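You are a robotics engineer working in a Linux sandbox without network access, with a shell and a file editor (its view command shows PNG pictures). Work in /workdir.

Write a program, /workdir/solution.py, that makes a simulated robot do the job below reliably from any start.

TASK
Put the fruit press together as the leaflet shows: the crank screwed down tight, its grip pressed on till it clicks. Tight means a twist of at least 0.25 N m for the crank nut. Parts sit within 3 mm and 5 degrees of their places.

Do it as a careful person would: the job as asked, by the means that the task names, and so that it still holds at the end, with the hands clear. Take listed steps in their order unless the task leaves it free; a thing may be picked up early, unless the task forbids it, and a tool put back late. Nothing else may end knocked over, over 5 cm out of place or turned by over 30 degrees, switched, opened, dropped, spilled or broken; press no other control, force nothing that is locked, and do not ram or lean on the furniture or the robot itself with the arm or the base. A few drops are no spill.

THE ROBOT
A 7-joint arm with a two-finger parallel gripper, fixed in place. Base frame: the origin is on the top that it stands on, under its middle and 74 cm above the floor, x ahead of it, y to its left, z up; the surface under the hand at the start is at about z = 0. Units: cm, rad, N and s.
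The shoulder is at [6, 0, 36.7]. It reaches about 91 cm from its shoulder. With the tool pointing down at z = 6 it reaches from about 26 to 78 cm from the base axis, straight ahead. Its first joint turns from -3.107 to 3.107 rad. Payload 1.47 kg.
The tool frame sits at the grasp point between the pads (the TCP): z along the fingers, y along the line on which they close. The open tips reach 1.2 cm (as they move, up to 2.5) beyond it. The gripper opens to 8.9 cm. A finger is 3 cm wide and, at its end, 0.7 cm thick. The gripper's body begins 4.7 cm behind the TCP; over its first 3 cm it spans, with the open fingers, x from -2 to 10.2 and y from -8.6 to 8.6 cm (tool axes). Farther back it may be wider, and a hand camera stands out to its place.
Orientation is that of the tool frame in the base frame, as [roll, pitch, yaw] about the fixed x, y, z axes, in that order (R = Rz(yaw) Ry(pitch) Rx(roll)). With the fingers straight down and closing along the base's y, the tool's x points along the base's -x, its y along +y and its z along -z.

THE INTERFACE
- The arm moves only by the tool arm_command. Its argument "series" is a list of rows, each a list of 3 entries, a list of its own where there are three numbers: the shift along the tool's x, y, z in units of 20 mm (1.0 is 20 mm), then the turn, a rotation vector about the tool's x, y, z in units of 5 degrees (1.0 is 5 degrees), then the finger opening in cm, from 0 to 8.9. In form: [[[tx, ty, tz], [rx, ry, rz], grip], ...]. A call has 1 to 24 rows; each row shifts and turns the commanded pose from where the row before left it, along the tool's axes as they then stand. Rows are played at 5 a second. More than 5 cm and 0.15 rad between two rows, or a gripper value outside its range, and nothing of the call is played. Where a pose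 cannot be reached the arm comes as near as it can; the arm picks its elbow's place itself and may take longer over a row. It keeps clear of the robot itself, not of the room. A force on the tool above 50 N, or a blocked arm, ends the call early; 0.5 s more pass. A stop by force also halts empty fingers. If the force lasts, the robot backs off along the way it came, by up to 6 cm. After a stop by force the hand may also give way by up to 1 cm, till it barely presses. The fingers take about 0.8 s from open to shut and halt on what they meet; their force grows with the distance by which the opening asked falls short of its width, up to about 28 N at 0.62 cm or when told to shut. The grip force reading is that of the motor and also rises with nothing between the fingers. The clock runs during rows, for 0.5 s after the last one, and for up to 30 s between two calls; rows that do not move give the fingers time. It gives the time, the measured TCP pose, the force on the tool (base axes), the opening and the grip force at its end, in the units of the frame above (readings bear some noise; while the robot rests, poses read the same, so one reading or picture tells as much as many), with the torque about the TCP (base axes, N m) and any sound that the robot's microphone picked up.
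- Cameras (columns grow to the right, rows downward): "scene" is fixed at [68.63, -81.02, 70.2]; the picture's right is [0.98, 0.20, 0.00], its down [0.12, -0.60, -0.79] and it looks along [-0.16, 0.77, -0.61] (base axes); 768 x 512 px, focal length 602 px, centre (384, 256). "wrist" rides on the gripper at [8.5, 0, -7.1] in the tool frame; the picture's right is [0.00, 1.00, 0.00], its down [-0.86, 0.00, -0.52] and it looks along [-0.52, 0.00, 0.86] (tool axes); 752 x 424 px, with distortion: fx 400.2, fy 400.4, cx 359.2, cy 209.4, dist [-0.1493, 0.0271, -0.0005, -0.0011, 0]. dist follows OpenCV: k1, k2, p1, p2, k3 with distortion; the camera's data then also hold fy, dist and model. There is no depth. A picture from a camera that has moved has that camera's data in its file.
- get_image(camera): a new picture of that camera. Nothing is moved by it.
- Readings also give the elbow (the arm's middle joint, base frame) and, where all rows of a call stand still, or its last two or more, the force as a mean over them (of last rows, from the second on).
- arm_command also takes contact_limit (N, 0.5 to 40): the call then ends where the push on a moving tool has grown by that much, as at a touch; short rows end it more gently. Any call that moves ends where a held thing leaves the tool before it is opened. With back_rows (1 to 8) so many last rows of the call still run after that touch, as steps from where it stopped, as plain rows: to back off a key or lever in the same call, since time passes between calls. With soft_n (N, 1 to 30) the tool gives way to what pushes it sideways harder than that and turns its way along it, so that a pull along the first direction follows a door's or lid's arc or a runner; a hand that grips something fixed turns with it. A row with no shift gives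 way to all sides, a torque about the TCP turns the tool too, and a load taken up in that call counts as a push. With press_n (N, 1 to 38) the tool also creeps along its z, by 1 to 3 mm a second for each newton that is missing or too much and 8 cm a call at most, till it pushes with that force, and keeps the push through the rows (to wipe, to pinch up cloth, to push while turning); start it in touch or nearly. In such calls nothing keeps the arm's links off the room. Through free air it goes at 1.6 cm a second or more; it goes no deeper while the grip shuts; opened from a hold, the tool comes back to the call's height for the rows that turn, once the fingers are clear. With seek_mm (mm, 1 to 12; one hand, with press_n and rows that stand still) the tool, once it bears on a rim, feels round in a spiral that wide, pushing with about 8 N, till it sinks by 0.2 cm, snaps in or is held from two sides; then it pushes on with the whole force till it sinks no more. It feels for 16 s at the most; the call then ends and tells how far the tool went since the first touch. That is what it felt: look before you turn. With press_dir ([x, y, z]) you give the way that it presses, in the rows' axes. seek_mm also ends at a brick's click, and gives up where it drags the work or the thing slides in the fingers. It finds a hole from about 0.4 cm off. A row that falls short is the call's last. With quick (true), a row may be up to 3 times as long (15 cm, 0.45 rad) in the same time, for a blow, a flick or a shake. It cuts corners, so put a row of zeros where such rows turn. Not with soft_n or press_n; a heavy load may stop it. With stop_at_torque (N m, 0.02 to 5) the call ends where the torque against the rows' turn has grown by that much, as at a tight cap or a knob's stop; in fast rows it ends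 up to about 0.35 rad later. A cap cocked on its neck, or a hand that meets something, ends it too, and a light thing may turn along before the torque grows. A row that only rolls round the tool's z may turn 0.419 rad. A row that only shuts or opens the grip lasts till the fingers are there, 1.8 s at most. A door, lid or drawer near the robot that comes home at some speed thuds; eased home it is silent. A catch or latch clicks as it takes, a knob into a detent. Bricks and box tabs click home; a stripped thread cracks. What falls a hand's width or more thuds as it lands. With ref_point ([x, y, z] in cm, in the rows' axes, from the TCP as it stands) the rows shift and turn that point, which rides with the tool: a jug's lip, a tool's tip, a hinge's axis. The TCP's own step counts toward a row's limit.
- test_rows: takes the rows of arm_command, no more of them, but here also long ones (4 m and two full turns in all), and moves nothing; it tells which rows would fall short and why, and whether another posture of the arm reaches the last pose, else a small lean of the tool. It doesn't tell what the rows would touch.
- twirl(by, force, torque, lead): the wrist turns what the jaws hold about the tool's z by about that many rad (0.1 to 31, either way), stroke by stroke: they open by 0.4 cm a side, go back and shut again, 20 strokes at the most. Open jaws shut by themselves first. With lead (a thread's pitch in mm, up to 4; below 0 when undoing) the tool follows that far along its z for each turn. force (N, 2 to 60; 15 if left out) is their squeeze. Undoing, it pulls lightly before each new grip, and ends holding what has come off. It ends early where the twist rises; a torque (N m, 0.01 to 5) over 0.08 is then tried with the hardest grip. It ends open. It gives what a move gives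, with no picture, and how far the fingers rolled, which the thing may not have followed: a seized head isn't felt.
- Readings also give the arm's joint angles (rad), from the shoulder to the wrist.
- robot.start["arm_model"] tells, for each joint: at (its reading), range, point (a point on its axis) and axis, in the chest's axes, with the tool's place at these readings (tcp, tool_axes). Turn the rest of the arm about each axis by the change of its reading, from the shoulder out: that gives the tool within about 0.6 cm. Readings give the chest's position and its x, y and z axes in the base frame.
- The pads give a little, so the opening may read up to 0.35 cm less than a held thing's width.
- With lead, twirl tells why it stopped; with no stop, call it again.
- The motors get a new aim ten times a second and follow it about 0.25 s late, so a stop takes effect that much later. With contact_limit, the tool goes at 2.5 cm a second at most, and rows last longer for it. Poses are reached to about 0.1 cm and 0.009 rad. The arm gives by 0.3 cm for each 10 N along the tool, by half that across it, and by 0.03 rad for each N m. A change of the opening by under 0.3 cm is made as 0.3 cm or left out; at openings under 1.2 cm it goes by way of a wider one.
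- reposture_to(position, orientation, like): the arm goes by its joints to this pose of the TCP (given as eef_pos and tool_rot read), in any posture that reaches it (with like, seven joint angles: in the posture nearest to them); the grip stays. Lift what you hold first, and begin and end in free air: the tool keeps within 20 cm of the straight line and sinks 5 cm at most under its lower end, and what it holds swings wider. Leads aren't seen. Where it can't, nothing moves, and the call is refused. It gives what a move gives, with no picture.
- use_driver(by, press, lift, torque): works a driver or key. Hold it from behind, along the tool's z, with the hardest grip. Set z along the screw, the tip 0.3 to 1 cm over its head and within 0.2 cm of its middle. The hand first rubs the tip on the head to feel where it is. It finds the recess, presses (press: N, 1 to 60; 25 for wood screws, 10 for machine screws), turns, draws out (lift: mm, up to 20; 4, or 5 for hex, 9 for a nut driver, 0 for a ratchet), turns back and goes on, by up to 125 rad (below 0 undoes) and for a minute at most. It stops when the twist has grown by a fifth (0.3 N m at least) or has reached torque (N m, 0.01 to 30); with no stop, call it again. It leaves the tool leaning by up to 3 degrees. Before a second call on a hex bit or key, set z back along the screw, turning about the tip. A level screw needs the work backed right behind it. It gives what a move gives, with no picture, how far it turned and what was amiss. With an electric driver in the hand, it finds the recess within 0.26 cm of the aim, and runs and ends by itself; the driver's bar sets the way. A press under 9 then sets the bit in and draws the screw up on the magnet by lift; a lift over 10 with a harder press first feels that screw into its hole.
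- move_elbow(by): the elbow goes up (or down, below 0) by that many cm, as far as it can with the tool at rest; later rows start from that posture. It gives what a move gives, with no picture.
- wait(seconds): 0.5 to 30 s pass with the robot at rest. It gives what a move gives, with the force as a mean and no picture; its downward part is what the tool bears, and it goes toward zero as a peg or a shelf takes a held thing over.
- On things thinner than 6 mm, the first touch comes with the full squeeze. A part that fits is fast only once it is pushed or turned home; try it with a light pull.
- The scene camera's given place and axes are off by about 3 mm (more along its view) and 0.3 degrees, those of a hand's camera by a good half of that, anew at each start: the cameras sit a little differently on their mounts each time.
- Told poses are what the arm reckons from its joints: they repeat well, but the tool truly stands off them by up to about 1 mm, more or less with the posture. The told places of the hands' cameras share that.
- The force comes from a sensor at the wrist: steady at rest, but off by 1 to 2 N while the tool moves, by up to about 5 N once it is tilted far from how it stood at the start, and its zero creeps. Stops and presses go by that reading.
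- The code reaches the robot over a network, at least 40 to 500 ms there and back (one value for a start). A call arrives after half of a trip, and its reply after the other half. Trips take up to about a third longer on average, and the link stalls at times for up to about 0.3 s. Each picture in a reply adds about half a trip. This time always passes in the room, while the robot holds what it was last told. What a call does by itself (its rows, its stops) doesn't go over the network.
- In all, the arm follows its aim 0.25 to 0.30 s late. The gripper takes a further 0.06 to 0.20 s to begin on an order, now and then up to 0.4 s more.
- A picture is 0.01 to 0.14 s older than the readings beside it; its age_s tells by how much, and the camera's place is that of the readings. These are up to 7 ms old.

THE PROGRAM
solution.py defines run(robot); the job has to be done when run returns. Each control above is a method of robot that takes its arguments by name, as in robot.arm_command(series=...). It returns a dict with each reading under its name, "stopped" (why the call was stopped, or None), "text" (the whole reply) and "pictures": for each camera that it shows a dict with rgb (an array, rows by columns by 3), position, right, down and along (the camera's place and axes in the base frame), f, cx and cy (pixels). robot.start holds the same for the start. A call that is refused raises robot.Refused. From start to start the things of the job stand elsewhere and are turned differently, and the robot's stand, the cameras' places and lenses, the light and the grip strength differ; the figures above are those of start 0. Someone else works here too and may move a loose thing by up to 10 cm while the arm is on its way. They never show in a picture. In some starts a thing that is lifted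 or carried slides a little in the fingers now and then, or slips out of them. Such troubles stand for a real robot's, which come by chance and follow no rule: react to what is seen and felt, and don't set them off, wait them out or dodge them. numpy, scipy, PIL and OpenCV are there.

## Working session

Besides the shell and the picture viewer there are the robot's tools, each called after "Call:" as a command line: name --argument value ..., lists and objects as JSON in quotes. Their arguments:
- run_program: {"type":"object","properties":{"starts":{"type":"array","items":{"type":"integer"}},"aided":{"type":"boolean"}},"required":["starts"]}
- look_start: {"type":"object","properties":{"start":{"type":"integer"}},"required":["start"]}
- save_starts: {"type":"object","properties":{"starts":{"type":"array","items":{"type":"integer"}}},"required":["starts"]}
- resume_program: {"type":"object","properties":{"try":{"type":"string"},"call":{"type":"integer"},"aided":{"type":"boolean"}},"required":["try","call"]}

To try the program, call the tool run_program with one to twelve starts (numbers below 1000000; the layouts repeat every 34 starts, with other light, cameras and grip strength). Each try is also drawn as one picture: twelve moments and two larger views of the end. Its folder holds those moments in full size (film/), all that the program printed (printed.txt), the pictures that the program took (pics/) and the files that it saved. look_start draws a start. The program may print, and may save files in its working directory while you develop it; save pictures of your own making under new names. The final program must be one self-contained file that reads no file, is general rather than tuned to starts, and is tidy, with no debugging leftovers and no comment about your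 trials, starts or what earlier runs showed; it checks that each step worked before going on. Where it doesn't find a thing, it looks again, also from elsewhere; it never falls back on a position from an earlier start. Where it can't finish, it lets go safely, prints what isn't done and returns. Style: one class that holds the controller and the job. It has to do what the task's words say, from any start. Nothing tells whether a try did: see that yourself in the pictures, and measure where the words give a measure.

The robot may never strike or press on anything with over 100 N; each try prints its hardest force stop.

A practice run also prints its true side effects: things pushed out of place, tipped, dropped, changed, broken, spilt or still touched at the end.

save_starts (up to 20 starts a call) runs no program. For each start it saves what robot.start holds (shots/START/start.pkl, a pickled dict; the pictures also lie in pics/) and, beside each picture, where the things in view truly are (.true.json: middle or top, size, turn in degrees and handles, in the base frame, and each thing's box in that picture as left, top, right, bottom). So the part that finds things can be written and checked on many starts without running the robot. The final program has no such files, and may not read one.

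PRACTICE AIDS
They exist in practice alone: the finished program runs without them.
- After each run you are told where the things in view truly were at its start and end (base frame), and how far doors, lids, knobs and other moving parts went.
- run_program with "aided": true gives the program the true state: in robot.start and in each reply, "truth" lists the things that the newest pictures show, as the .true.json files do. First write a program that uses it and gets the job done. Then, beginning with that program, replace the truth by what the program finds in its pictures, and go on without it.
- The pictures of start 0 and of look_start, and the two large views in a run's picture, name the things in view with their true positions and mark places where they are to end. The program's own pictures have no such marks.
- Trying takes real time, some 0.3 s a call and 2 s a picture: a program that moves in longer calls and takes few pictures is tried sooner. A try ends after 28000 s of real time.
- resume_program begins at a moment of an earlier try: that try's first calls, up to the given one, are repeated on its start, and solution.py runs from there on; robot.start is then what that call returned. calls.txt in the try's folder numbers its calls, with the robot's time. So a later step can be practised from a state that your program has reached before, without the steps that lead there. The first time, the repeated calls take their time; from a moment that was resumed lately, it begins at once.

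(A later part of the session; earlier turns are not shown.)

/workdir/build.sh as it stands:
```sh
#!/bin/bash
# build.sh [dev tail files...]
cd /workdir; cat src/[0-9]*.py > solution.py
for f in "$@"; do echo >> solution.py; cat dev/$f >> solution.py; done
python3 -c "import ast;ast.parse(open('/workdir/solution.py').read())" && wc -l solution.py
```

```bash
cd /workdir && sed -n 2200,2535p solution.py
```

```text
        return distances(rising, bulk_of(other for other in self.loose if other is not thing)).min() < 0

    def candidates(self, kind):
        """The loose things of a kind, those that are easiest to take first."""
        def effort(thing):
            standing = abs(thing.frame[2, 2]) > 0.9
            return (3 * self.covered(thing) - 2 * thing.quality - 0.2 * middle(thing)[2] + 1.5 * thing.tries
                    + (0 if standing else 0.5 * min(self.grasp_cost(thing, thing.frame), 5)))

        things = [thing for thing in self.loose if thing.kind == kind]
        return sorted(things, key=effort) if len(things) > 1 else things

    def choose(self, kind, wanted=None):
        """Takes a close look at the most promising part of a kind. Gives the things of that kind seen there."""
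        things = self.candidates(kind)
        if self.missing(kind) > (self.unseen.get(kind, 0) if things and things[0].tries < 4 else 0):
            self.search(kind)
            things = self.candidates(kind)
        if not things:
            return []
        first = wanted or things[0]
        centre = middle(first)
        self.inspect(centre, 14 if first.tries else 12, 25, 2 if first.quality > 0.75 and not first.tries else 3)
        self.unseen[kind] = min(self.missing(kind), self.unseen.get(kind, 0))
        sure = []
        for thing in self.candidates(kind):
            if norm(middle(thing) - centre) < (2 if wanted else 9):
                if thing.quality > 0.6 or thing.tries > 1:
                    sure.append(thing)
                else:
                    thing.tries += 1
        return [thing for thing in sure if not self.covered(thing)] or sure

    def blocker(self, kind, seat):
        """A loose thing that lies in a part's seat or over it, or None."""
        way = shifted(seat + np.zeros((24, 1, 1)), np.arange(24)[:, None] * 0.7 * Z)
        cloud = balls(np.vstack([PARTS[kind].skin, PARTS[kind].core]), 0)
        return next((thing for thing in self.loose if clearance(cloud, way, bulk_of([thing])).min() < 0.05), None)

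    def move_away(self, thing):
        """Takes a thing to a place where it is easier to grasp. Tells whether that could be tried."""
        for places, mouth in self.resting_places(thing):
            plan = self.plan_transfer(thing, places)
            if plan:
                thing.tries += 1
                if self.take(plan):
                    self.set_down(places, mouth)
                return True
        return False

    def fetch(self, things, goals):
        """Takes one of the things in a grasp that fits one of the goals. If there is none, it moves something so
        that a later try can."""
        graspable = [thing for thing in things if thing.tries % 3 < 2]
        for thing in graspable:
            plan = self.plan_transfer(thing, goals)
            if plan:
                thing.tries += 1
                return self.take(plan)
        if things and not any(self.move_away(thing) for thing in graspable):
            for thing in things:
                thing.tries += 1
            neighbours = [other for other in self.loose if 0 < norm(middle(other) - middle(things[0])) < 9]
            if not any(self.slide(thing) for thing in things):
                any(self.move_away(other) or self.slide(other) for other in neighbours)
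        return False

    def sits(self, thing, seat):
        """Whether a thing lies as it does in its seat."""
        lean = angle_between(thing.frame[:3, 2] * np.sign(thing.frame[2, 2] * seat[2, 2]), seat[:3, 2])
        return norm(middle(thing) - middle(new_thing(thing.kind, seat))) < 0.28 and lean < 4.5 * DEG

    def seen_in(self, thing, seat, views):
        """Whether the pictures show a thing in its seat. The thing keeps the frame that they show."""
        thing.frame = seat
        frame, (share, found) = self.remeasure(thing, views, (8, 6, 4, 3, 2, 2, 1.5), stiffness(0.3, 0.05))
        thing.frame, thing.quality = frame, share @ found / (share.sum() + 1e-6)
        return share.sum() > 0.2 and thing.quality > 0.5 and self.sits(thing, seat)

    def accept(self, thing, seat):
        self.forget(thing)
        thing.frame = seat
        self.built.append(thing)
        return True

    def confirm(self, thing, seat):
        """Looks whether a thing that was let go is in its seat, and presses it down if it stands too high."""
        if self.seen_in(thing, seat, [self.snap()]):
            return self.accept(thing, seat)
        for _ in range(3):
            if self.seen_in(thing, seat, self.look(middle(thing), 25, 2)):
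                return self.accept(thing, seat)
            offset = middle(thing) - middle(new_thing(thing.kind, seat))
            if thing.quality < 0.5 or norm(offset[:2]) > 0.4 or offset[2] < 0.15:
                break
            self.press_on(thing, max(top_points(thing), key=lambda point: point[2]), 10)
        return False

    def put_in(self, seats, mouth):
        """Puts the held part into its seat and lets go. Tells whether it is then seen there."""
        for _ in range(3):
            visit = self.bring_over(self.pan @ seats, mouth + 0.8)
            if visit and (self.insert(visit.seat, mouth)
                          or self.holding() and self.height_over(visit.seat) < mouth - 0.9):
                return self.confirm(self.let_go(visit.opening), visit.frame)
        return False

    def fit_part(self, kind, seats, mouth, put=None, tries=14):
        """Brings a part to its seat; the seats are the frames, in the pan's axes, at which it sits there."""
        for _ in range(tries):
            blocker = self.blocker(kind, self.pan @ seats[0])
            things = self.choose(blocker.kind, blocker) if blocker else self.choose(kind)
            if things and things[0].kind != kind:
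                self.fetch(things, seats[:0])
            elif things and put is None and self.sits(things[0], self.pan @ seats[0]):
                return self.accept(things[0], self.pan @ seats[0])
            elif blocker or not self.blocker(kind, self.pan @ seats[0]):
                if self.fetch(things, self.pan @ seats) and (put or self.put_in)(seats, mouth):
                    return True
            self.put_aside()
        return False

    def fit_staves(self, slots):
        """Stands a stave in each of the slots, first in those on the arm's side, which leave the hand least room."""
        slots = sorted(slots, key=lambda slot: radius_of((self.pan @ slot)[:3, 3]))
        for _ in range(4):
            seats = [stave_seats(slot[None]) for slot in slots]
            seats = [s for s in seats if not any(self.sits(thing, self.pan @ s[0]) for thing in self.built)]
            if not seats:
                return True
            if sum(self.fit_part("stave", s, TENON) for s in seats) == 0:
                return False
            self.review()
        return False

    def review(self):
        """Looks over the press and gives up parts that are no longer in their seats. Tells whether all are."""
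        views, gone = self.look(self.on_press(12), 30, 3), []
        for thing in self.built:
            share, found = self.remeasure(thing, views, (4, 3, 2, 2), stiffness(0.08, 0.02))[1]
            gone += [thing] * bool(share.sum() > 0.8 and share @ found < 0.35 * share.sum())
        for thing in gone:
            self.give_up(thing)
        return not gone

    def part(self, kind):
        """The part of a kind that is on the press, or None."""
        return next((thing for thing in self.built if thing.kind == kind), None)

    def fit_round_part(self, kind, height, mouth_height):
        return self.part(kind) or self.fit_part(kind, pose(height * Z) @ around(24), mouth_height - height)

    def fit_ring(self):
        """Puts the ring on the staves; any stave that comes out meanwhile is put back first."""
        for _ in range(4):
            if self.fit_staves(PAN_SLOTS) and self.fit_part("ring", pose(RING_SEAT * Z) @ around(8), TENON, tries=4):
                return True
            self.review()
        return False

    # The crank

    def swing_about(self, place, angle, rise):
        """Turns the hand about an upright line."""
        shares = np.linspace(0, 1, 9)[1:]
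        goals = pose(place) @ turned(angle * shares) @ pose(-place) @ self.aim
        return self.play(shifted(goals, rise * shares[:, None] * Z))

    def start_thread(self, seat, feel):
        """Sets the held nut on the spindle's top and turns it. Tells whether it then resists a light pull."""
        in_hand = self.held.in_hand
        self.line(self.hold_at(shifted(seat, 0.6 * Z)), 0.5)
        before = self.aim
        self.swing_about(seat[:3, 3], STARTING_TURN, 0)
        self.rest()
        free, turn = self.force, difference(self.aim, before)[5]
        self.sink(seat, -0.5, 3.0, 0.08)
        if feel:
            self.rest(seek_mm=4, **self.downward(5))
        self.swing_about((self.aim @ in_hand)[:3, 3], -turn, 0 if feel else -0.1)
        self.shift((0.5 if feel else 0.38) * Z, 0.1)
        self.rest()
        caught = self.holding() and free[2] - self.force[2] > 4.5
        if caught:
            self.shift(-0.028 * (free[2] - self.force[2]) * Z)
        return caught and self.holding()

    def put_nut(self, seats, mouth):
        for attempt in range(4):
            visit = self.bring_over(self.pan @ seats, 0.8)
            if visit and self.start_thread(visit.seat, attempt > 0):
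                nut = self.let_go(visit.opening)
                self.accept(nut, visit.frame)
                if self.measure_crank(nut, self.look(self.on_press(22), 24, 2)):
                    return True
                self.give_up(nut)
                break
        return False

    def measure_crank(self, nut, views):
        """Measures how far the nut is turned and how high it stands. Tells whether it is seen on the spindle."""
        model = CRANK if self.part("grip") else PARTS["nut"].shape
        screens = screens_of(thing for thing in self.built if thing.kind not in ("nut", "grip"))
        frames = pose(self.on_press(nut.frame[2, 3])) @ around(120)
        hold = stiffness(np.array([0.1, 0.1, 0.2 if len(views) > 1 else 0.03]), np.array([0.003, 0.003, 0.3]))
        frames = [nut.frame, *frames[np.argsort(-edge_merit(model, frames, views, None, 0.25))[:4]]]
        frames = [fit(model, frame, views, None, (10, 8, 6, 4, 3, 2, 2), (frame, hold), screens) for frame in frames]
        scores = [np.average(found, weights=share + 1e-6)
                  for share, found in (support(model, frame, views, None, screens, 2.5).T for frame in frames)]
        if not views or max(scores) < 0.55:
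            return False
        nut.frame = frames[np.argmax(np.array(scores) + 0.08 * np.eye(len(scores))[0])]
        if self.part("grip"):
            self.part("grip").frame = nut.frame @ GRIP_SEAT
        return True

    def over_hub(self, nut, rise):
        """The tool pose, a rise over the one at which the fingers stand on either side of the nut's hub."""
        return pose(nut.frame[:3, 3] + (0.6 + tip_reach(CRANK_OPENING) + rise) * Z,
                    spin(np.arctan2(nut.frame[1, 0], nut.frame[0, 0]), 2) @ spin(np.pi, 0))

    def hover_over_crank(self, nut):
        self.get_clear()
        self.fingers(CRANK_OPENING)
        tools = self.over_hub(nut, 9) @ around(4)
        return any(self.go(tool) for tool in tools[np.argsort(unhandiness(tools))])

    def straddle(self, nut):
        """Winds the wrist back and lowers the fingers on either side of the hub. Tells whether they got down."""
        over = self.over_hub(nut, 2.8)
        turn = np.arctan2(*(self.aim[:3, :3].T @ over[:3, 0])[[1, 0]])
        least = JOINT_LOW[6] + 0.3 - self.joints[6]
        self.roll(least + (turn - least) % np.pi, 0.35)
        over = over if over[:3, 0] @ self.aim[:3, 0] > 0 else over @ turned(np.pi)
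        return self.line(over, 1.0) and self.creep(shifted(over, -2.8 * Z), 4.0, 0.35) < 0.4

    def push_round(self, nut):
        """Pushes the crank round with loose fingers, as far as the wrist goes. Tells whether it met resistance."""
        before = self.joints[6]
        met = not self.roll(JOINT_HIGH[6] - 0.15 - before, 0.09, stop_at_torque=0.07)
        turn = max(self.joints[6] - before - CRANK_PLAY, 0)
        nut.frame = shifted(nut.frame, -PITCH * turn / (2 * np.pi) * Z) @ turned(-turn)
        self.roll(-0.25, 0.1)
        return met

    def tighten(self, nut):
        """Grips the hub and turns it by small steps. The fingers slip round the hub till they bear on the bar, so the
        twist comes and goes at first. Tells whether it rose to tight, or stayed near that for long."""
        self.rest()
        free, before, twists, tight = self.moment[2], self.joints[6], np.zeros(1), False
        self.fingers(CRANK_OPENING - 1.5)
        while not tight and len(twists) < 60 and (len(twists) < 16 or twists[-12:].max() > 0.1):
            self.play([self.aim @ turned(0.03 if twists[-1] < 0.2 else 0.022)] * 3)
            twists = np.append(twists, self.moment[2] - free)
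            tight = twists[-1] > TIGHT or (twists > 0.7 * TIGHT).sum() > 22
        nut.frame = nut.frame @ turned(before - self.joints[6])
        self.fingers(CRANK_OPENING)
        return tight

    def screw_down(self, met=False):
        """Runs the nut down the spindle and tightens it. Tells whether it is tight and is seen down on the washer."""
        nut, in_place = self.part("nut"), self.hover_over_crank(self.part("nut"))
        for _ in range(30):
            if not (in_place and self.measure_crank(nut, [self.snap()]) and self.straddle(nut)):
                self.find_press()
                in_place = self.measure_crank(nut, self.look(self.on_press(21), 22, 2)) and self.hover_over_crank(nut)
                continue
            tight, met = (self.tighten(nut), False) if met else (False, self.push_round(nut))
            in_place = self.shift(2.8 * Z, 0.7, contact_limit=6)
            if tight:
                return (self.measure_crank(nut, self.look(self.on_press(21), 22, 2))
                        and abs(nut.frame[2, 3] - self.on_press(NUT_SEAT)[2]) < 0.25)
        return False

    def fit_nut(self):
        seats = pose(SPINDLE_TOP * Z) @ around(24)
        return (self.part("nut") or self.fit_part("nut", seats, 0.0, self.put_nut)) and self.screw_down()

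    def on_pin(self, free):
        """Whether the held grip is stopped both ways when it is moved along the crank; beside the pin it isn't.
        Free is the force read before it touched."""
        start, along, stops = self.aim, self.part("nut").frame[:3, 0], 0
        for way in (along, -along):
            for length in spaced(0.1, 0.7, 0.1):
                self.play([shifted(start, length * way)] * 3)
                if (free - self.force) @ way > 1.3:
                    stops += 1
                    break
            self.line(start, 0.2)
        return stops == 2 and self.holding()

    def put_grip(self, seats):
        """Stands the held grip on the crank's pin. It dabs about for the pin, since rubbing would turn the crank,
        and lets go only when it feels the pin inside."""
        mouth = PIN_TOP - CRANK_BAR[2][1]
        visit = self.bring_over(seats, mouth + 0.8)
        if not visit:
            return
        self.rest()
        free = self.force
        for offset in DABS:
            seat = shifted(visit.seat, offset)
            if self.holding():
                self.line(self.hold_at(shifted(seat, (mouth + 0.3) * Z)), 0.5)
            if not self.sink(seat, mouth - 0.8, 3.5, 0.08):
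                return
            if self.height_over(seat) < mouth - 0.4:
                if self.sink(seat, 0.5, 4.0, 0.12) and self.shift(0.15 * Z) and self.on_pin(free):
                    if self.sink(seat, 0.1, 4.0, 0.12):
                        self.let_go(visit.opening)
                return
            self.shift(0.35 * Z)

    def fit_grip(self):
        """Puts the grip on the crank's pin and presses it home. Tells whether it clicked and is seen in its seat."""
        nut, self.clicked = self.part("nut"), False
        for _ in range(16):
            self.measure_crank(nut, self.look(apply(nut.frame, (PIN + 3 * Z)[None])[0], 21, 2))
            seats, grips = nut.frame @ GRIP_SEAT @ around(24), self.choose("grip")
            offset = grips[0].frame[:3, 3] - seats[0, :3, 3] if grips else None
            if grips and norm(offset[:2]) < 0.45 and abs(offset[2]) < 1.9:
                if self.clicked and self.sits(grips[0], seats[0]):
                    return self.accept(grips[0], seats[0])
                self.press_on(grips[0], apply(grips[0].frame, GRIP_HEIGHT * Z[None])[0], 38)
            elif self.fetch(grips, seats):
                self.put_grip(seats)
            self.put_aside()
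        return False

    # The whole job

    def steps(self):
        return [("finding the press", self.find_workplace),
                ("finding the parts", self.survey),
                ("the first four staves", lambda: self.fit_staves(PAN_SLOTS[:4])),
                ("the other four staves", lambda: self.fit_staves(PAN_SLOTS)),
```

```bash
cd /workdir && ./build.sh && cp solution.py dev/final_045.py && grep -n "open(\|pickle\|truth\|import " solution.py; md5sum solution.py
```

```text
2571 solution.py
6:from types import SimpleNamespace as Record
8:import cv2
9:import numpy as np
10:from scipy.optimize import least_squares
11:from scipy.spatial import ConvexHull
12:from scipy.spatial.transform import Rotation
e6b6f4d2921f5ec7e9c455c9a74d07df  solution.py
```

Call:
run_program --starts '[170,174,180,182,189,195]'

```text
start 170: the program ran to its end; ended at 2484 s after 1206 calls; force stops 0; side effects: none; picture: runs/045_start170/film.png
truly, at the start (base frame, cm): oak stave middle [19.4, 35.4, 1.9], turned 139.0 degrees; oak stave middle [28.8, 23.7, 3.5], turned -135.0 degrees; oak stave middle [32.9, 20.2, 1.9], turned -134.0 degrees; oak stave middle [32.1, 20.4, 3.3], turned 168.0 degrees; oak stave middle [26.1, 27.1, 3.3], turned -159.0 degrees; oak stave middle [25.7, 15.6, 1.9], turned -114.0 degrees; oak stave middle [42.0, 18.1, 1.9], turned 131.0 degrees; slotted ring middle [52.6, -22.9, 2.0], turned -173.0 degrees; pressing plunger middle [76.9, -23.9, 7.0], turned -109.0 degrees; spacer block middle [61.2, -35.0, 2.9], turned -76.0 degrees; thrust washer middle [26.7, 7.2, 1.8], turned 158.0 degrees; crank nut middle [69.3, -12.6, 2.7], turned 47.0 degrees; crank grip middle [17.6, 13.1, 2.6], turned 149.0 degrees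; press pan middle [41.5, -0.9, 11.1], turned -45.0 degrees; fruit press board middle [44.2, 1.8, 1.6], turned -45.0 degrees
truly, at the end (base frame, cm): oak stave middle [42.4, -5.5, 10.2], turned 0.0 degrees; oak stave middle [42.4, 5.5, 10.2], turned 180.0 degrees; oak stave middle [46.3, -3.9, 10.2], turned 45.0 degrees; oak stave middle [38.6, -3.9, 10.2], turned 135.0 degrees; oak stave middle [47.9, 0.0, 10.2], turned 90.0 degrees; oak stave middle [46.3, 3.9, 10.2], turned 135.0 degrees; oak stave middle [36.9, 0.0, 10.2], turned 90.0 degrees; oak stave middle [38.6, 3.9, 10.2], turned -135.0 degrees; slotted ring middle [42.5, 0.0, 14.5], turned 135.0 degrees; pressing plunger middle [42.5, 0.0, 10.4], turned 6.0 degrees; spacer block middle [42.3, 0.0, 17.5], turned -17.0 degrees; thrust washer middle [42.4, -0.1, 19.4], turned -9.0 degrees; crank nut middle [40.5, -0.1, 22.0], turned -176.0 degrees; crank grip middle [36.2, -0.4, 24.4], turned 177.0 degrees; press pan middle [41.5, -0.9, 11.1], turned -45.0 degrees; fruit press board middle [44.2, 1.8, 1.6], turned -45.0 degrees
The press is put together.

start 174: the program ran to its end; ended at 2008 s after 1161 calls; force stops 0; side effects: none; picture: runs/045_start174/film.png
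truly, at the start (base frame, cm): oak stave middle [45.4, 4.5, 3.5], turned -35.0 degrees; oak stave middle [39.6, 9.8, 1.9], turned 157.0 degrees; oak stave middle [47.8, 0.6, 1.9], turned 173.0 degrees; oak stave middle [53.4, -10.4, 0.5], turned 54.0 degrees; oak stave middle [24.8, -11.1, 1.9], turned -81.0 degrees; oak stave middle [34.4, -9.7, 3.6], turned 116.0 degrees; oak stave middle [31.5, 10.8, 1.9], turned 101.0 degrees; oak stave middle [46.4, -32.1, 1.9], turned 162.0 degrees; slotted ring middle [17.7, -53.5, 2.0], turned -105.0 degrees; pressing plunger middle [42.4, -66.0, 7.0], turned -70.0 degrees; spacer block middle [22.1, -68.4, 2.9], turned -121.0 degrees; thrust washer middle [22.2, -15.6, 1.8], turned 122.0 degrees; crank nut middle [41.9, -53.0, 2.7], turned 172.0 degrees; crank grip middle [14.1, -13.6, 2.1], turned -179.0 degrees; press pan middle [28.7, -30.0, 11.1], turned -90.0 degrees; fruit press board middle [32.5, -30.0, 1.6], turned -90.0 degrees
truly, at the end (base frame, cm): oak stave middle [35.5, -30.0, 10.2], turned -90.0 degrees; oak stave middle [30.0, -24.5, 10.2], turned 180.0 degrees; oak stave middle [26.2, -33.9, 10.2], turned -45.0 degrees; oak stave middle [24.5, -30.0, 10.2], turned -90.0 degrees; oak stave middle [30.0, -35.5, 10.2], turned 0.0 degrees; oak stave middle [33.9, -26.2, 10.2], turned -46.0 degrees; oak stave middle [33.9, -33.9, 10.2], turned -135.0 degrees; oak stave middle [26.2, -26.1, 10.2], turned -135.0 degrees; slotted ring middle [30.1, -30.0, 14.5], turned 0.0 degrees; pressing plunger middle [30.1, -30.1, 10.4], turned -149.0 degrees; spacer block middle [30.1, -30.0, 17.5], turned -46.0 degrees; thrust washer middle [30.1, -30.1, 19.4], turned -119.0 degrees; crank nut middle [28.8, -28.5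, 22.0], turned 129.0 degrees; crank grip middle [26.1, -25.2, 24.4], turned -94.0 degrees; press pan middle [28.7, -30.0, 11.1], turned -90.0 degrees; fruit press board middle [32.5, -30.0, 1.6], turned -90.0 degrees
The press is put together.

start 180: the program ran to its end; ended at 1773 s after 1041 calls; force stops 0; side effects: none; picture: runs/045_start180/film.png
truly, at the start (base frame, cm): oak stave middle [57.6, -47.7, 2.5], turned 22.0 degrees; oak stave middle [70.4, -49.5, 1.3], turned -90.0 degrees; oak stave middle [58.9, -38.2, 6.7], turned 126.0 degrees; oak stave middle [64.9, -38.0, 6.7], turned -21.0 degrees; oak stave middle [79.8, -38.8, 1.9], turned -103.0 degrees; oak stave middle [76.8, -42.4, 3.6], turned 0.0 degrees; oak stave middle [57.9, -24.9, 1.9], turned 155.0 degrees; oak stave middle [53.3, -45.4, 1.9], turned 12.0 degrees; slotted ring middle [19.4, -20.5, 2.0], turned 73.0 degrees; pressing plunger middle [2.3, -35.6, 7.0], turned -152.0 degrees; spacer block middle [5.9, -22.8, 2.9], turned -139.0 degrees; thrust washer middle [62.6, -22.3, 1.8], turned -38.0 degrees; crank nut middle [17.2, -37.7, 2.7], turned 2.0 degrees; crank grip middle [60.8, -13.1, 1.2], turned 105.0 degrees; fruit press leaflet middle [11.0, -60.0, 13.3], turned 180.0 degrees; press pan middle [40.0, -28.7, 11.1], turned 180.0 degrees
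truly, at the end (base frame, cm): oak stave middle [43.9, -34.0, 10.2], turned 45.0 degrees; oak stave middle [45.5, -30.1, 10.2], turned -90.0 degrees; oak stave middle [34.6, -30.0, 10.2], turned 90.0 degrees; oak stave middle [36.2, -33.9, 10.2], turned -45.0 degrees; oak stave middle [43.9, -26.2, 10.2], turned -44.0 degrees; oak stave middle [40.1, -24.6, 10.2], turned 180.0 degrees; oak stave middle [40.0, -35.5, 10.2], turned 0.0 degrees; oak stave middle [36.2, -26.1, 10.2], turned 45.0 degrees; slotted ring middle [40.1, -30.0, 14.5], turned -45.0 degrees; pressing plunger middle [40.1, -30.1, 10.4], turned -99.0 degrees; spacer block middle [40.0, -30.0, 17.5], turned 139.0 degrees; thrust washer middle [40.0, -30.0, 19.4], turned -84.0 degrees; crank nut middle [38.2, -29.4, 22.0], turned 161.0 degrees; crank grip middle [34.2, -28.0, 24.4], turned 160.0 degrees; press pan middle [40.0, -28.7, 11.1], turned 180.0 degrees; fruit press board middle [40.0, -32.5, 1.6], turned 180.0 degrees
The press is put together.

start 182: the program ran to its end; ended at 1752 s after 1037 calls; force stops 0; side effects: none; picture: runs/045_start182/film.png
truly, at the start (base frame, cm): oak stave middle [27.2, 19.3, 2.7], turned 44.0 degrees; oak stave middle [27.2, 23.4, 1.9], turned -49.0 degrees; oak stave middle [31.4, 27.0, 3.1], turned 30.0 degrees; oak stave middle [3.8, 26.4, 1.9], turned 24.0 degrees; oak stave middle [12.8, 32.5, 3.1], turned 66.0 degrees; oak stave middle [18.1, 37.2, 3.6], turned 117.0 degrees; oak stave middle [18.8, 33.8, 1.9], turned 105.0 degrees; oak stave middle [39.7, 38.2, 1.9], turned 35.0 degrees; slotted ring middle [66.9, 18.6, 2.0], turned -85.0 degrees; pressing plunger middle [82.6, 35.8, 7.0], turned -3.0 degrees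; spacer block middle [85.2, 19.7, 2.9], turned -63.0 degrees; thrust washer middle [22.8, 12.3, 1.8], turned 53.0 degrees; crank nut middle [59.9, 41.6, 2.7], turned -173.0 degrees; crank grip middle [29.0, 8.8, 2.1], turned -141.0 degrees; press pan middle [45.0, 23.7, 11.1], turned 0.0 degrees; fruit press board middle [45.0, 27.5, 1.6], turned 0.0 degrees
truly, at the end (base frame, cm): oak stave middle [50.5, 25.0, 10.2], turned 90.0 degrees; oak stave middle [41.1, 21.1, 10.2], turned -45.0 degrees; oak stave middle [39.5, 25.1, 10.2], turned -90.0 degrees; oak stave middle [45.0, 19.5, 10.2], turned 0.0 degrees; oak stave middle [45.0, 30.5, 10.2], turned -1.0 degrees; oak stave middle [48.9, 28.9, 10.2], turned 135.0 degrees; oak stave middle [48.9, 21.1, 10.2], turned 45.0 degrees; oak stave middle [41.1, 28.9, 10.2], turned -135.0 degrees; slotted ring middle [44.9, 25.0, 14.5], turned -45.0 degrees; pressing plunger middle [45.1, 25.1, 10.4], turned 11.0 degrees; spacer block middle [44.9, 25.0, 17.5], turned -61.0 degrees; thrust washer middle [45.0, 25.1, 19.4], turned 142.0 degrees; crank nut middle [46.9, 25.0, 22.0], turned 0.0 degrees; crank grip middle [51.2, 25.1, 24.4], turned -88.0 degrees; press pan middle [45.0, 23.7, 11.1], turned 0.0 degrees; fruit press board middle [45.0, 27.5, 1.6], turned 0.0 degrees
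The press is put together.

start 189: the program ran to its end; ended at 47 s after 32 calls; force stops 0; side effects: none; picture: runs/045_start189/film.png
truly, at the start (base frame, cm): oak stave middle [42.5, 13.2, 1.3], turned -90.0 degrees; oak stave middle [39.4, -6.6, 1.9], turned 0.0 degrees; oak stave middle [36.0, 4.1, 3.5], turned 80.0 degrees; oak stave middle [42.4, -4.1, 3.6], turned 91.0 degrees; oak stave middle [28.8, 0.3, 1.9], turned -173.0 degrees; oak stave middle [28.4, -11.2, 1.9], turned -160.0 degrees; oak stave middle [30.8, 2.2, 2.7], turned -1.0 degrees; oak stave middle [51.5, -26.7, 5.3], turned -69.0 degrees; slotted ring middle [14.5, -51.6, 1.7], turned 73.0 degrees; pressing plunger middle [42.4, -73.9, 6.7], turned 59.0 degrees; spacer block middle [19.9, -69.7, 2.9], turned 72.0 degrees; thrust washer middle [18.2, -12.8, 1.8], turned 23.0 degrees; crank nut middle [39.3, -43.8, 2.7], turned -2.0 degrees; crank grip middle [26.6, -16.1, 2.6], turned 30.0 degrees; press pan middle [28.7, -30.0, 11.1], turned -90.0 degrees; fruit press board middle [32.5, -30.0, 1.6], turned -90.0 degrees
truly, at the end (base frame, cm): oak stave middle [42.5, 13.2, 1.3], turned -90.0 degrees; oak stave middle [39.4, -6.6, 1.9], turned 0.0 degrees; oak stave middle [36.0, 4.1, 3.5], turned 80.0 degrees; oak stave middle [42.4, -4.1, 3.6], turned 91.0 degrees; oak stave middle [28.8, 0.3, 1.9], turned -173.0 degrees; oak stave middle [28.4, -11.2, 1.9], turned -160.0 degrees; oak stave middle [30.8, 2.2, 2.7], turned -1.0 degrees; oak stave middle [51.5, -26.7, 5.3], turned -69.0 degrees; slotted ring middle [14.5, -51.6, 1.7], turned 73.0 degrees; pressing plunger middle [42.4, -73.9, 6.7], turned 59.0 degrees; spacer block middle [19.9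, -69.7, 2.9], turned 72.0 degrees; thrust washer middle [18.2, -12.8, 1.8], turned 23.0 degrees; crank nut middle [39.3, -43.8, 2.7], turned -2.0 degrees; crank grip middle [26.6, -16.1, 2.6], turned 30.0 degrees; press pan middle [28.7, -30.0, 11.1], turned -90.0 degrees; fruit press board middle [32.5, -30.0, 1.6], turned -90.0 degrees
Not done: finding the press, finding the parts, the first four staves, the other four staves, the ring, the plunger, the spacer, the washer, the crank nut, the grip, checking that the crank is still tight, the last look over all parts

start 195: the program ran to its end; ended at 2165 s after 1216 calls; force stops 0; side effects: none; picture: runs/045_start195/film.png
truly, at the start (base frame, cm): oak stave middle [21.2, 18.1, 1.9], turned -156.0 degrees; oak stave middle [24.2, 12.1, 2.4], turned -48.0 degrees; oak stave middle [34.7, 21.9, 1.9], turned 39.0 degrees; oak stave middle [30.3, 20.9, 3.5], turned 7.0 degrees; oak stave middle [42.7, 24.8, 1.9], turned -120.0 degrees; oak stave middle [41.3, 6.0, 1.9], turned 128.0 degrees; oak stave middle [37.3, 30.8, 2.3], turned -11.0 degrees; oak stave middle [50.7, 12.7, 1.9], turned -88.0 degrees; slotted ring middle [51.4, -30.7, 1.7], turned -62.0 degrees; pressing plunger middle [76.2, -26.3, 7.0], turned 116.0 degrees; spacer block middle [68.5, -38.3, 2.9], turned -89.0 degrees; thrust washer middle [24.1, 3.5, 1.8], turned -149.0 degrees; crank nut middle [61.9, -16.0, 2.7], turned 153.0 degrees; crank grip middle [18.9, 8.9, 2.6], turned -134.0 degrees; press pan middle [45.0, -4.5, 11.1], turned -45.0 degrees; fruit press board middle [47.7, -1.7, 1.6], turned -45.0 degrees
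truly, at the end (base frame, cm): oak stave middle [40.4, -3.4, 10.2], turned -90.0 degrees; oak stave middle [51.4, -3.5, 10.2], turned 90.0 degrees; oak stave middle [42.0, -7.3, 10.2], turned -45.0 degrees; oak stave middle [45.9, 2.0, 10.2], turned 0.0 degrees; oak stave middle [45.9, -9.0, 10.2], turned 180.0 degrees; oak stave middle [42.1, 0.4, 10.2], turned 45.0 degrees; oak stave middle [49.8, -7.3, 10.2], turned -135.0 degrees; oak stave middle [49.8, 0.4, 10.2], turned -45.0 degrees; slotted ring middle [45.9, -3.4, 14.5], turned 0.0 degrees; pressing plunger middle [45.9, -3.5, 10.4], turned -152.0 degrees; spacer block middle [45.9, -3.5, 17.5], turned -45.0 degrees; thrust washer middle [45.9, -3.5, 19.4], turned -106.0 degrees; crank nut middle [47.2, -4.9, 22.0], turned -48.0 degrees; crank grip middle [50.0, -8.1, 24.4], turned 67.0 degrees; press pan middle [45.0, -4.4, 11.1], turned -45.0 degrees; fruit press board middle [47.7, -1.7, 1.6], turned -45.0 degrees
The press is put together.
```

```bash
cd /workdir && cat runs/045_start189/calls.txt | cut -c1-220; ls runs/045_start189/pics; cat dev/sheet2.py; cat src/44_board.py
```

```text
1 1.3 s arm_command
2 3.6 s reposture_to
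3 5.6 s reposture_to
4 7.5 s reposture_to
5 9.6 s reposture_to
6 11.5 s reposture_to
7 11.6 s get_image
8 11.8 s get_image
9 14.1 s reposture_to
10 15.8 s reposture_to
11 17.5 s reposture_to
12 19.2 s reposture_to
13 19.4 s get_image
14 21.2 s reposture_to
15 23.0 s reposture_to
16 24.9 s reposture_to
17 24.9 s get_image
18 26.8 s reposture_to
19 28.6 s reposture_to
20 30.3 s reposture_to
21 31.5 s reposture_to
22 31.7 s get_image
23 33.0 s reposture_to
24 34.9 s reposture_to
25 36.6 s reposture_to
26 38.4 s reposture_to
27 38.5 s get_image
28 40.1 s reposture_to
29 41.6 s reposture_to
30 42.7 s reposture_to
31 42.8 s get_image
32 47.3 s arm_command
000_scene.json
000_scene.png
000_wrist.json
000_wrist.png
009_wrist.json
009_wrist.png
010_scene.json
010_scene.png
016_wrist.json
016_wrist.png
021_wrist.json
021_wrist.png
027_wrist.json
027_wrist.png
033_wrist.json
033_wrist.png
038_wrist.json
038_wrist.png
import cv2,glob,os,sys,json,numpy as np
run,lo,hi=sys.argv[1],int(sys.argv[2]),int(sys.argv[3]); out=sys.argv[4] if len(sys.argv)>4 else 'a'
n=lambda p:int(os.path.basename(p).split('_')[0])
P=sorted([p for p in glob.glob(f'/workdir/runs/{run}/pics/*.png') if lo<=n(p)<=hi],key=n)
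ims=[]
for p in P:
    im=cv2.resize(cv2.imread(p),(400,226),interpolation=cv2.INTER_AREA); im=(255*(im/255.)**.75).astype(np.uint8); cv2.putText(im,str(n(p)),(5,20),0,.7,(0,255,255),2); ims.append(im)
    print(n(p),json.load(open(p[:-4]+'.json')).get('position'),end='; ')
while len(ims)%4: ims.append(0*ims[0])
cv2.imwrite(f'/workdir/dev/{out}.png',np.vstack([np.hstack(ims[i:i+4]) for i in range(0,len(ims),4)]))
def find_pan(views):
    """Roughly where the pan's axis meets the table, from its red disc; None if no picture shows it."""
    disc = np.vstack([lathe([(r, SLOT_TOP)], count) for r, count in ((1.5, 6), (3.5, 12), (6, 12), (8.5, 16))])
    places = grid(np.arange(-60, 90), np.arange(-80, 80), [0])
    reds = np.max([look_up(view, colour_mask(view, "red"), places[:, None] + disc, 0).mean(1) for view in views], 0)
    best = (reds > reds.max() - 0.02) & (norm(places - places[reds.argmax()]) < 4)
    return places[best].mean(0) if reds.max() > 0.8 else None


def paleness(frames, rim, outward, views):
    """For each frame, how much paler the pictures are just inside a rim than just outside it."""
    merit = 0
    for view in views:
        logs = np.log(cv2.GaussianBlur(view.light, (0, 0), 1.5) + 0.02)
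        inner, outer = (look_up(view, 2 * logs[..., 1] - logs[..., 0], apply(frames, rim + k * outward))
                        for k in (-1, 1))
        merit = merit + np.nan_to_num(np.clip(inner - outer, -0.3, 0.3)).mean(1)
    return merit


def best_fit(model, frames, merit, views, screens=()):
    """Fits a level shape from the most promising frames. Gives the best result and how well its edges match."""
    hold = stiffness(np.array([2, 2, 0.1]), np.array([0.005, 0.005, 0.2]))
    fits = [fit(model, frame, views, None, (10, 8, 6, 4, 3, 2), (frame, hold), screens)
            for frame in frames[np.argsort(-merit)[:5]]]
    found = [support(model, frame, views, None, screens, 3).prod(1).max() for frame in fits]
    return fits[np.argmax(found)], max(found)


def find_board(pan, views):
    """The board's frame. It lies about the pan, with the spout's side toward the robot."""
    guesses = grid((-1.5, 0, 1.5), (-1.5, 0, 1.5), np.arange(0, 360, 1.5) * DEG)
    frames = pose(pan + guesses * [1, 1, 0], spin(guesses[:, 2], 2))
    frames = frames[apply(inverse(frames), SHOULDER[None])[:, 0, 1] < 0]
    sides = [(grid(spaced(-40, 40, 3), [y], [1]), way * Y) for y, way in zip(BOARD_BOX[1], (-1, 1))]
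    sides += [(grid([x], spaced(-11, 16, 3), [1]), way * X) for x, way in zip(BOARD_BOX[0], (-1, 1))]
    rim, outward = np.vstack([s for s, _ in sides]), np.vstack([way + 0 * s for s, way in sides])
    return best_fit(BOARD, frames, paleness(frames, rim, 2 * outward, views), views, [(PAN_SOLIDS, pose(pan))])


def find_leaflet(board, views):
    """The leaflet's frame. It stands behind the board."""
    guesses = grid(np.arange(-45, 45.1, 1.5), np.arange(16, 32.1, 1.0), np.arange(-20, 21, 5) * DEG)
    frames = board @ pose(guesses * [1, 1, 0], spin(guesses[:, 2], 2))
    rim = spread_out(LEAFLET.points, 40)
    outward = np.cross(LEAFLET.tangents[rim], LEAFLET.n1[rim])
    return best_fit(LEAFLET, frames, paleness(frames, LEAFLET.points[rim], outward, views), views)


def fit_pan(board, view):
    """The pan's frame as one close picture shows it, and how well its edges match."""
    steps = grid(spaced(-1.5, 1.5, 0.25), spaced(-1.5, 1.5, 0.25), (-0.4, 0, 0.4), [0], [0], (-0.03, 0, 0.03))
    frames = nudged(board, steps)
    frame = frames[edge_merit(PAN, frames, [view], None, 0.2).argmax()]
    frame = fit(PAN, frame, [view], windows=(5, 4, 3, 2, 2, 1.5))
    return frame, support(PAN, frame, [view])[0, 1]


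def calibrate(board, cameras, pans):
    """The board's frame and the error of the camera's mount that make the pan stand still in all pictures."""
    marks = np.vstack([lathe([(7, SLOT_TOP)], 4), [[0, 0, SPINDLE_TOP]]])
    seen = apply(inverse(cameras) @ pans, marks)

    def frames(values):
        return nudged(board, values[:6] * [1, 1, 1, 0, 0, 1]), nudged(np.eye(4), values[6:])

    def misses(values):
        frame, error = frames(values)
        return np.concatenate([(apply(cameras @ error, seen) - apply(frame, marks)).ravel() / 0.1, [frame[2, 3] / 0.03],
                               values[3:5], values[6:9] / 0.2, values[9:] / 0.003])

    board = pose(board[:3, 3], spin(np.arctan2(board[1, 0], board[0, 0]), 2))
    return frames(least_squares(misses, np.zeros(12), loss="soft_l1", f_scale=1.5).x)


def board_colour(spots, views):
    """The colour of the bare board, from spots on it of which some are covered or shaded."""
    colours = []
    for view in views:
        pixels, depth = project(view, spots)
        colours.append(sample(view.light, pixels)[in_picture(view, pixels, depth)])
    colours = np.concatenate(colours)
    greenness = np.log((colours[:, 1] + 0.02) / (colours[:, 0] + 0.02))
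    colours = colours[(greenness > np.percentile(greenness, 40)) & (colours[:, 1] > np.percentile(colours[:, 1], 45))]
    return np.median(colours, 0)
```

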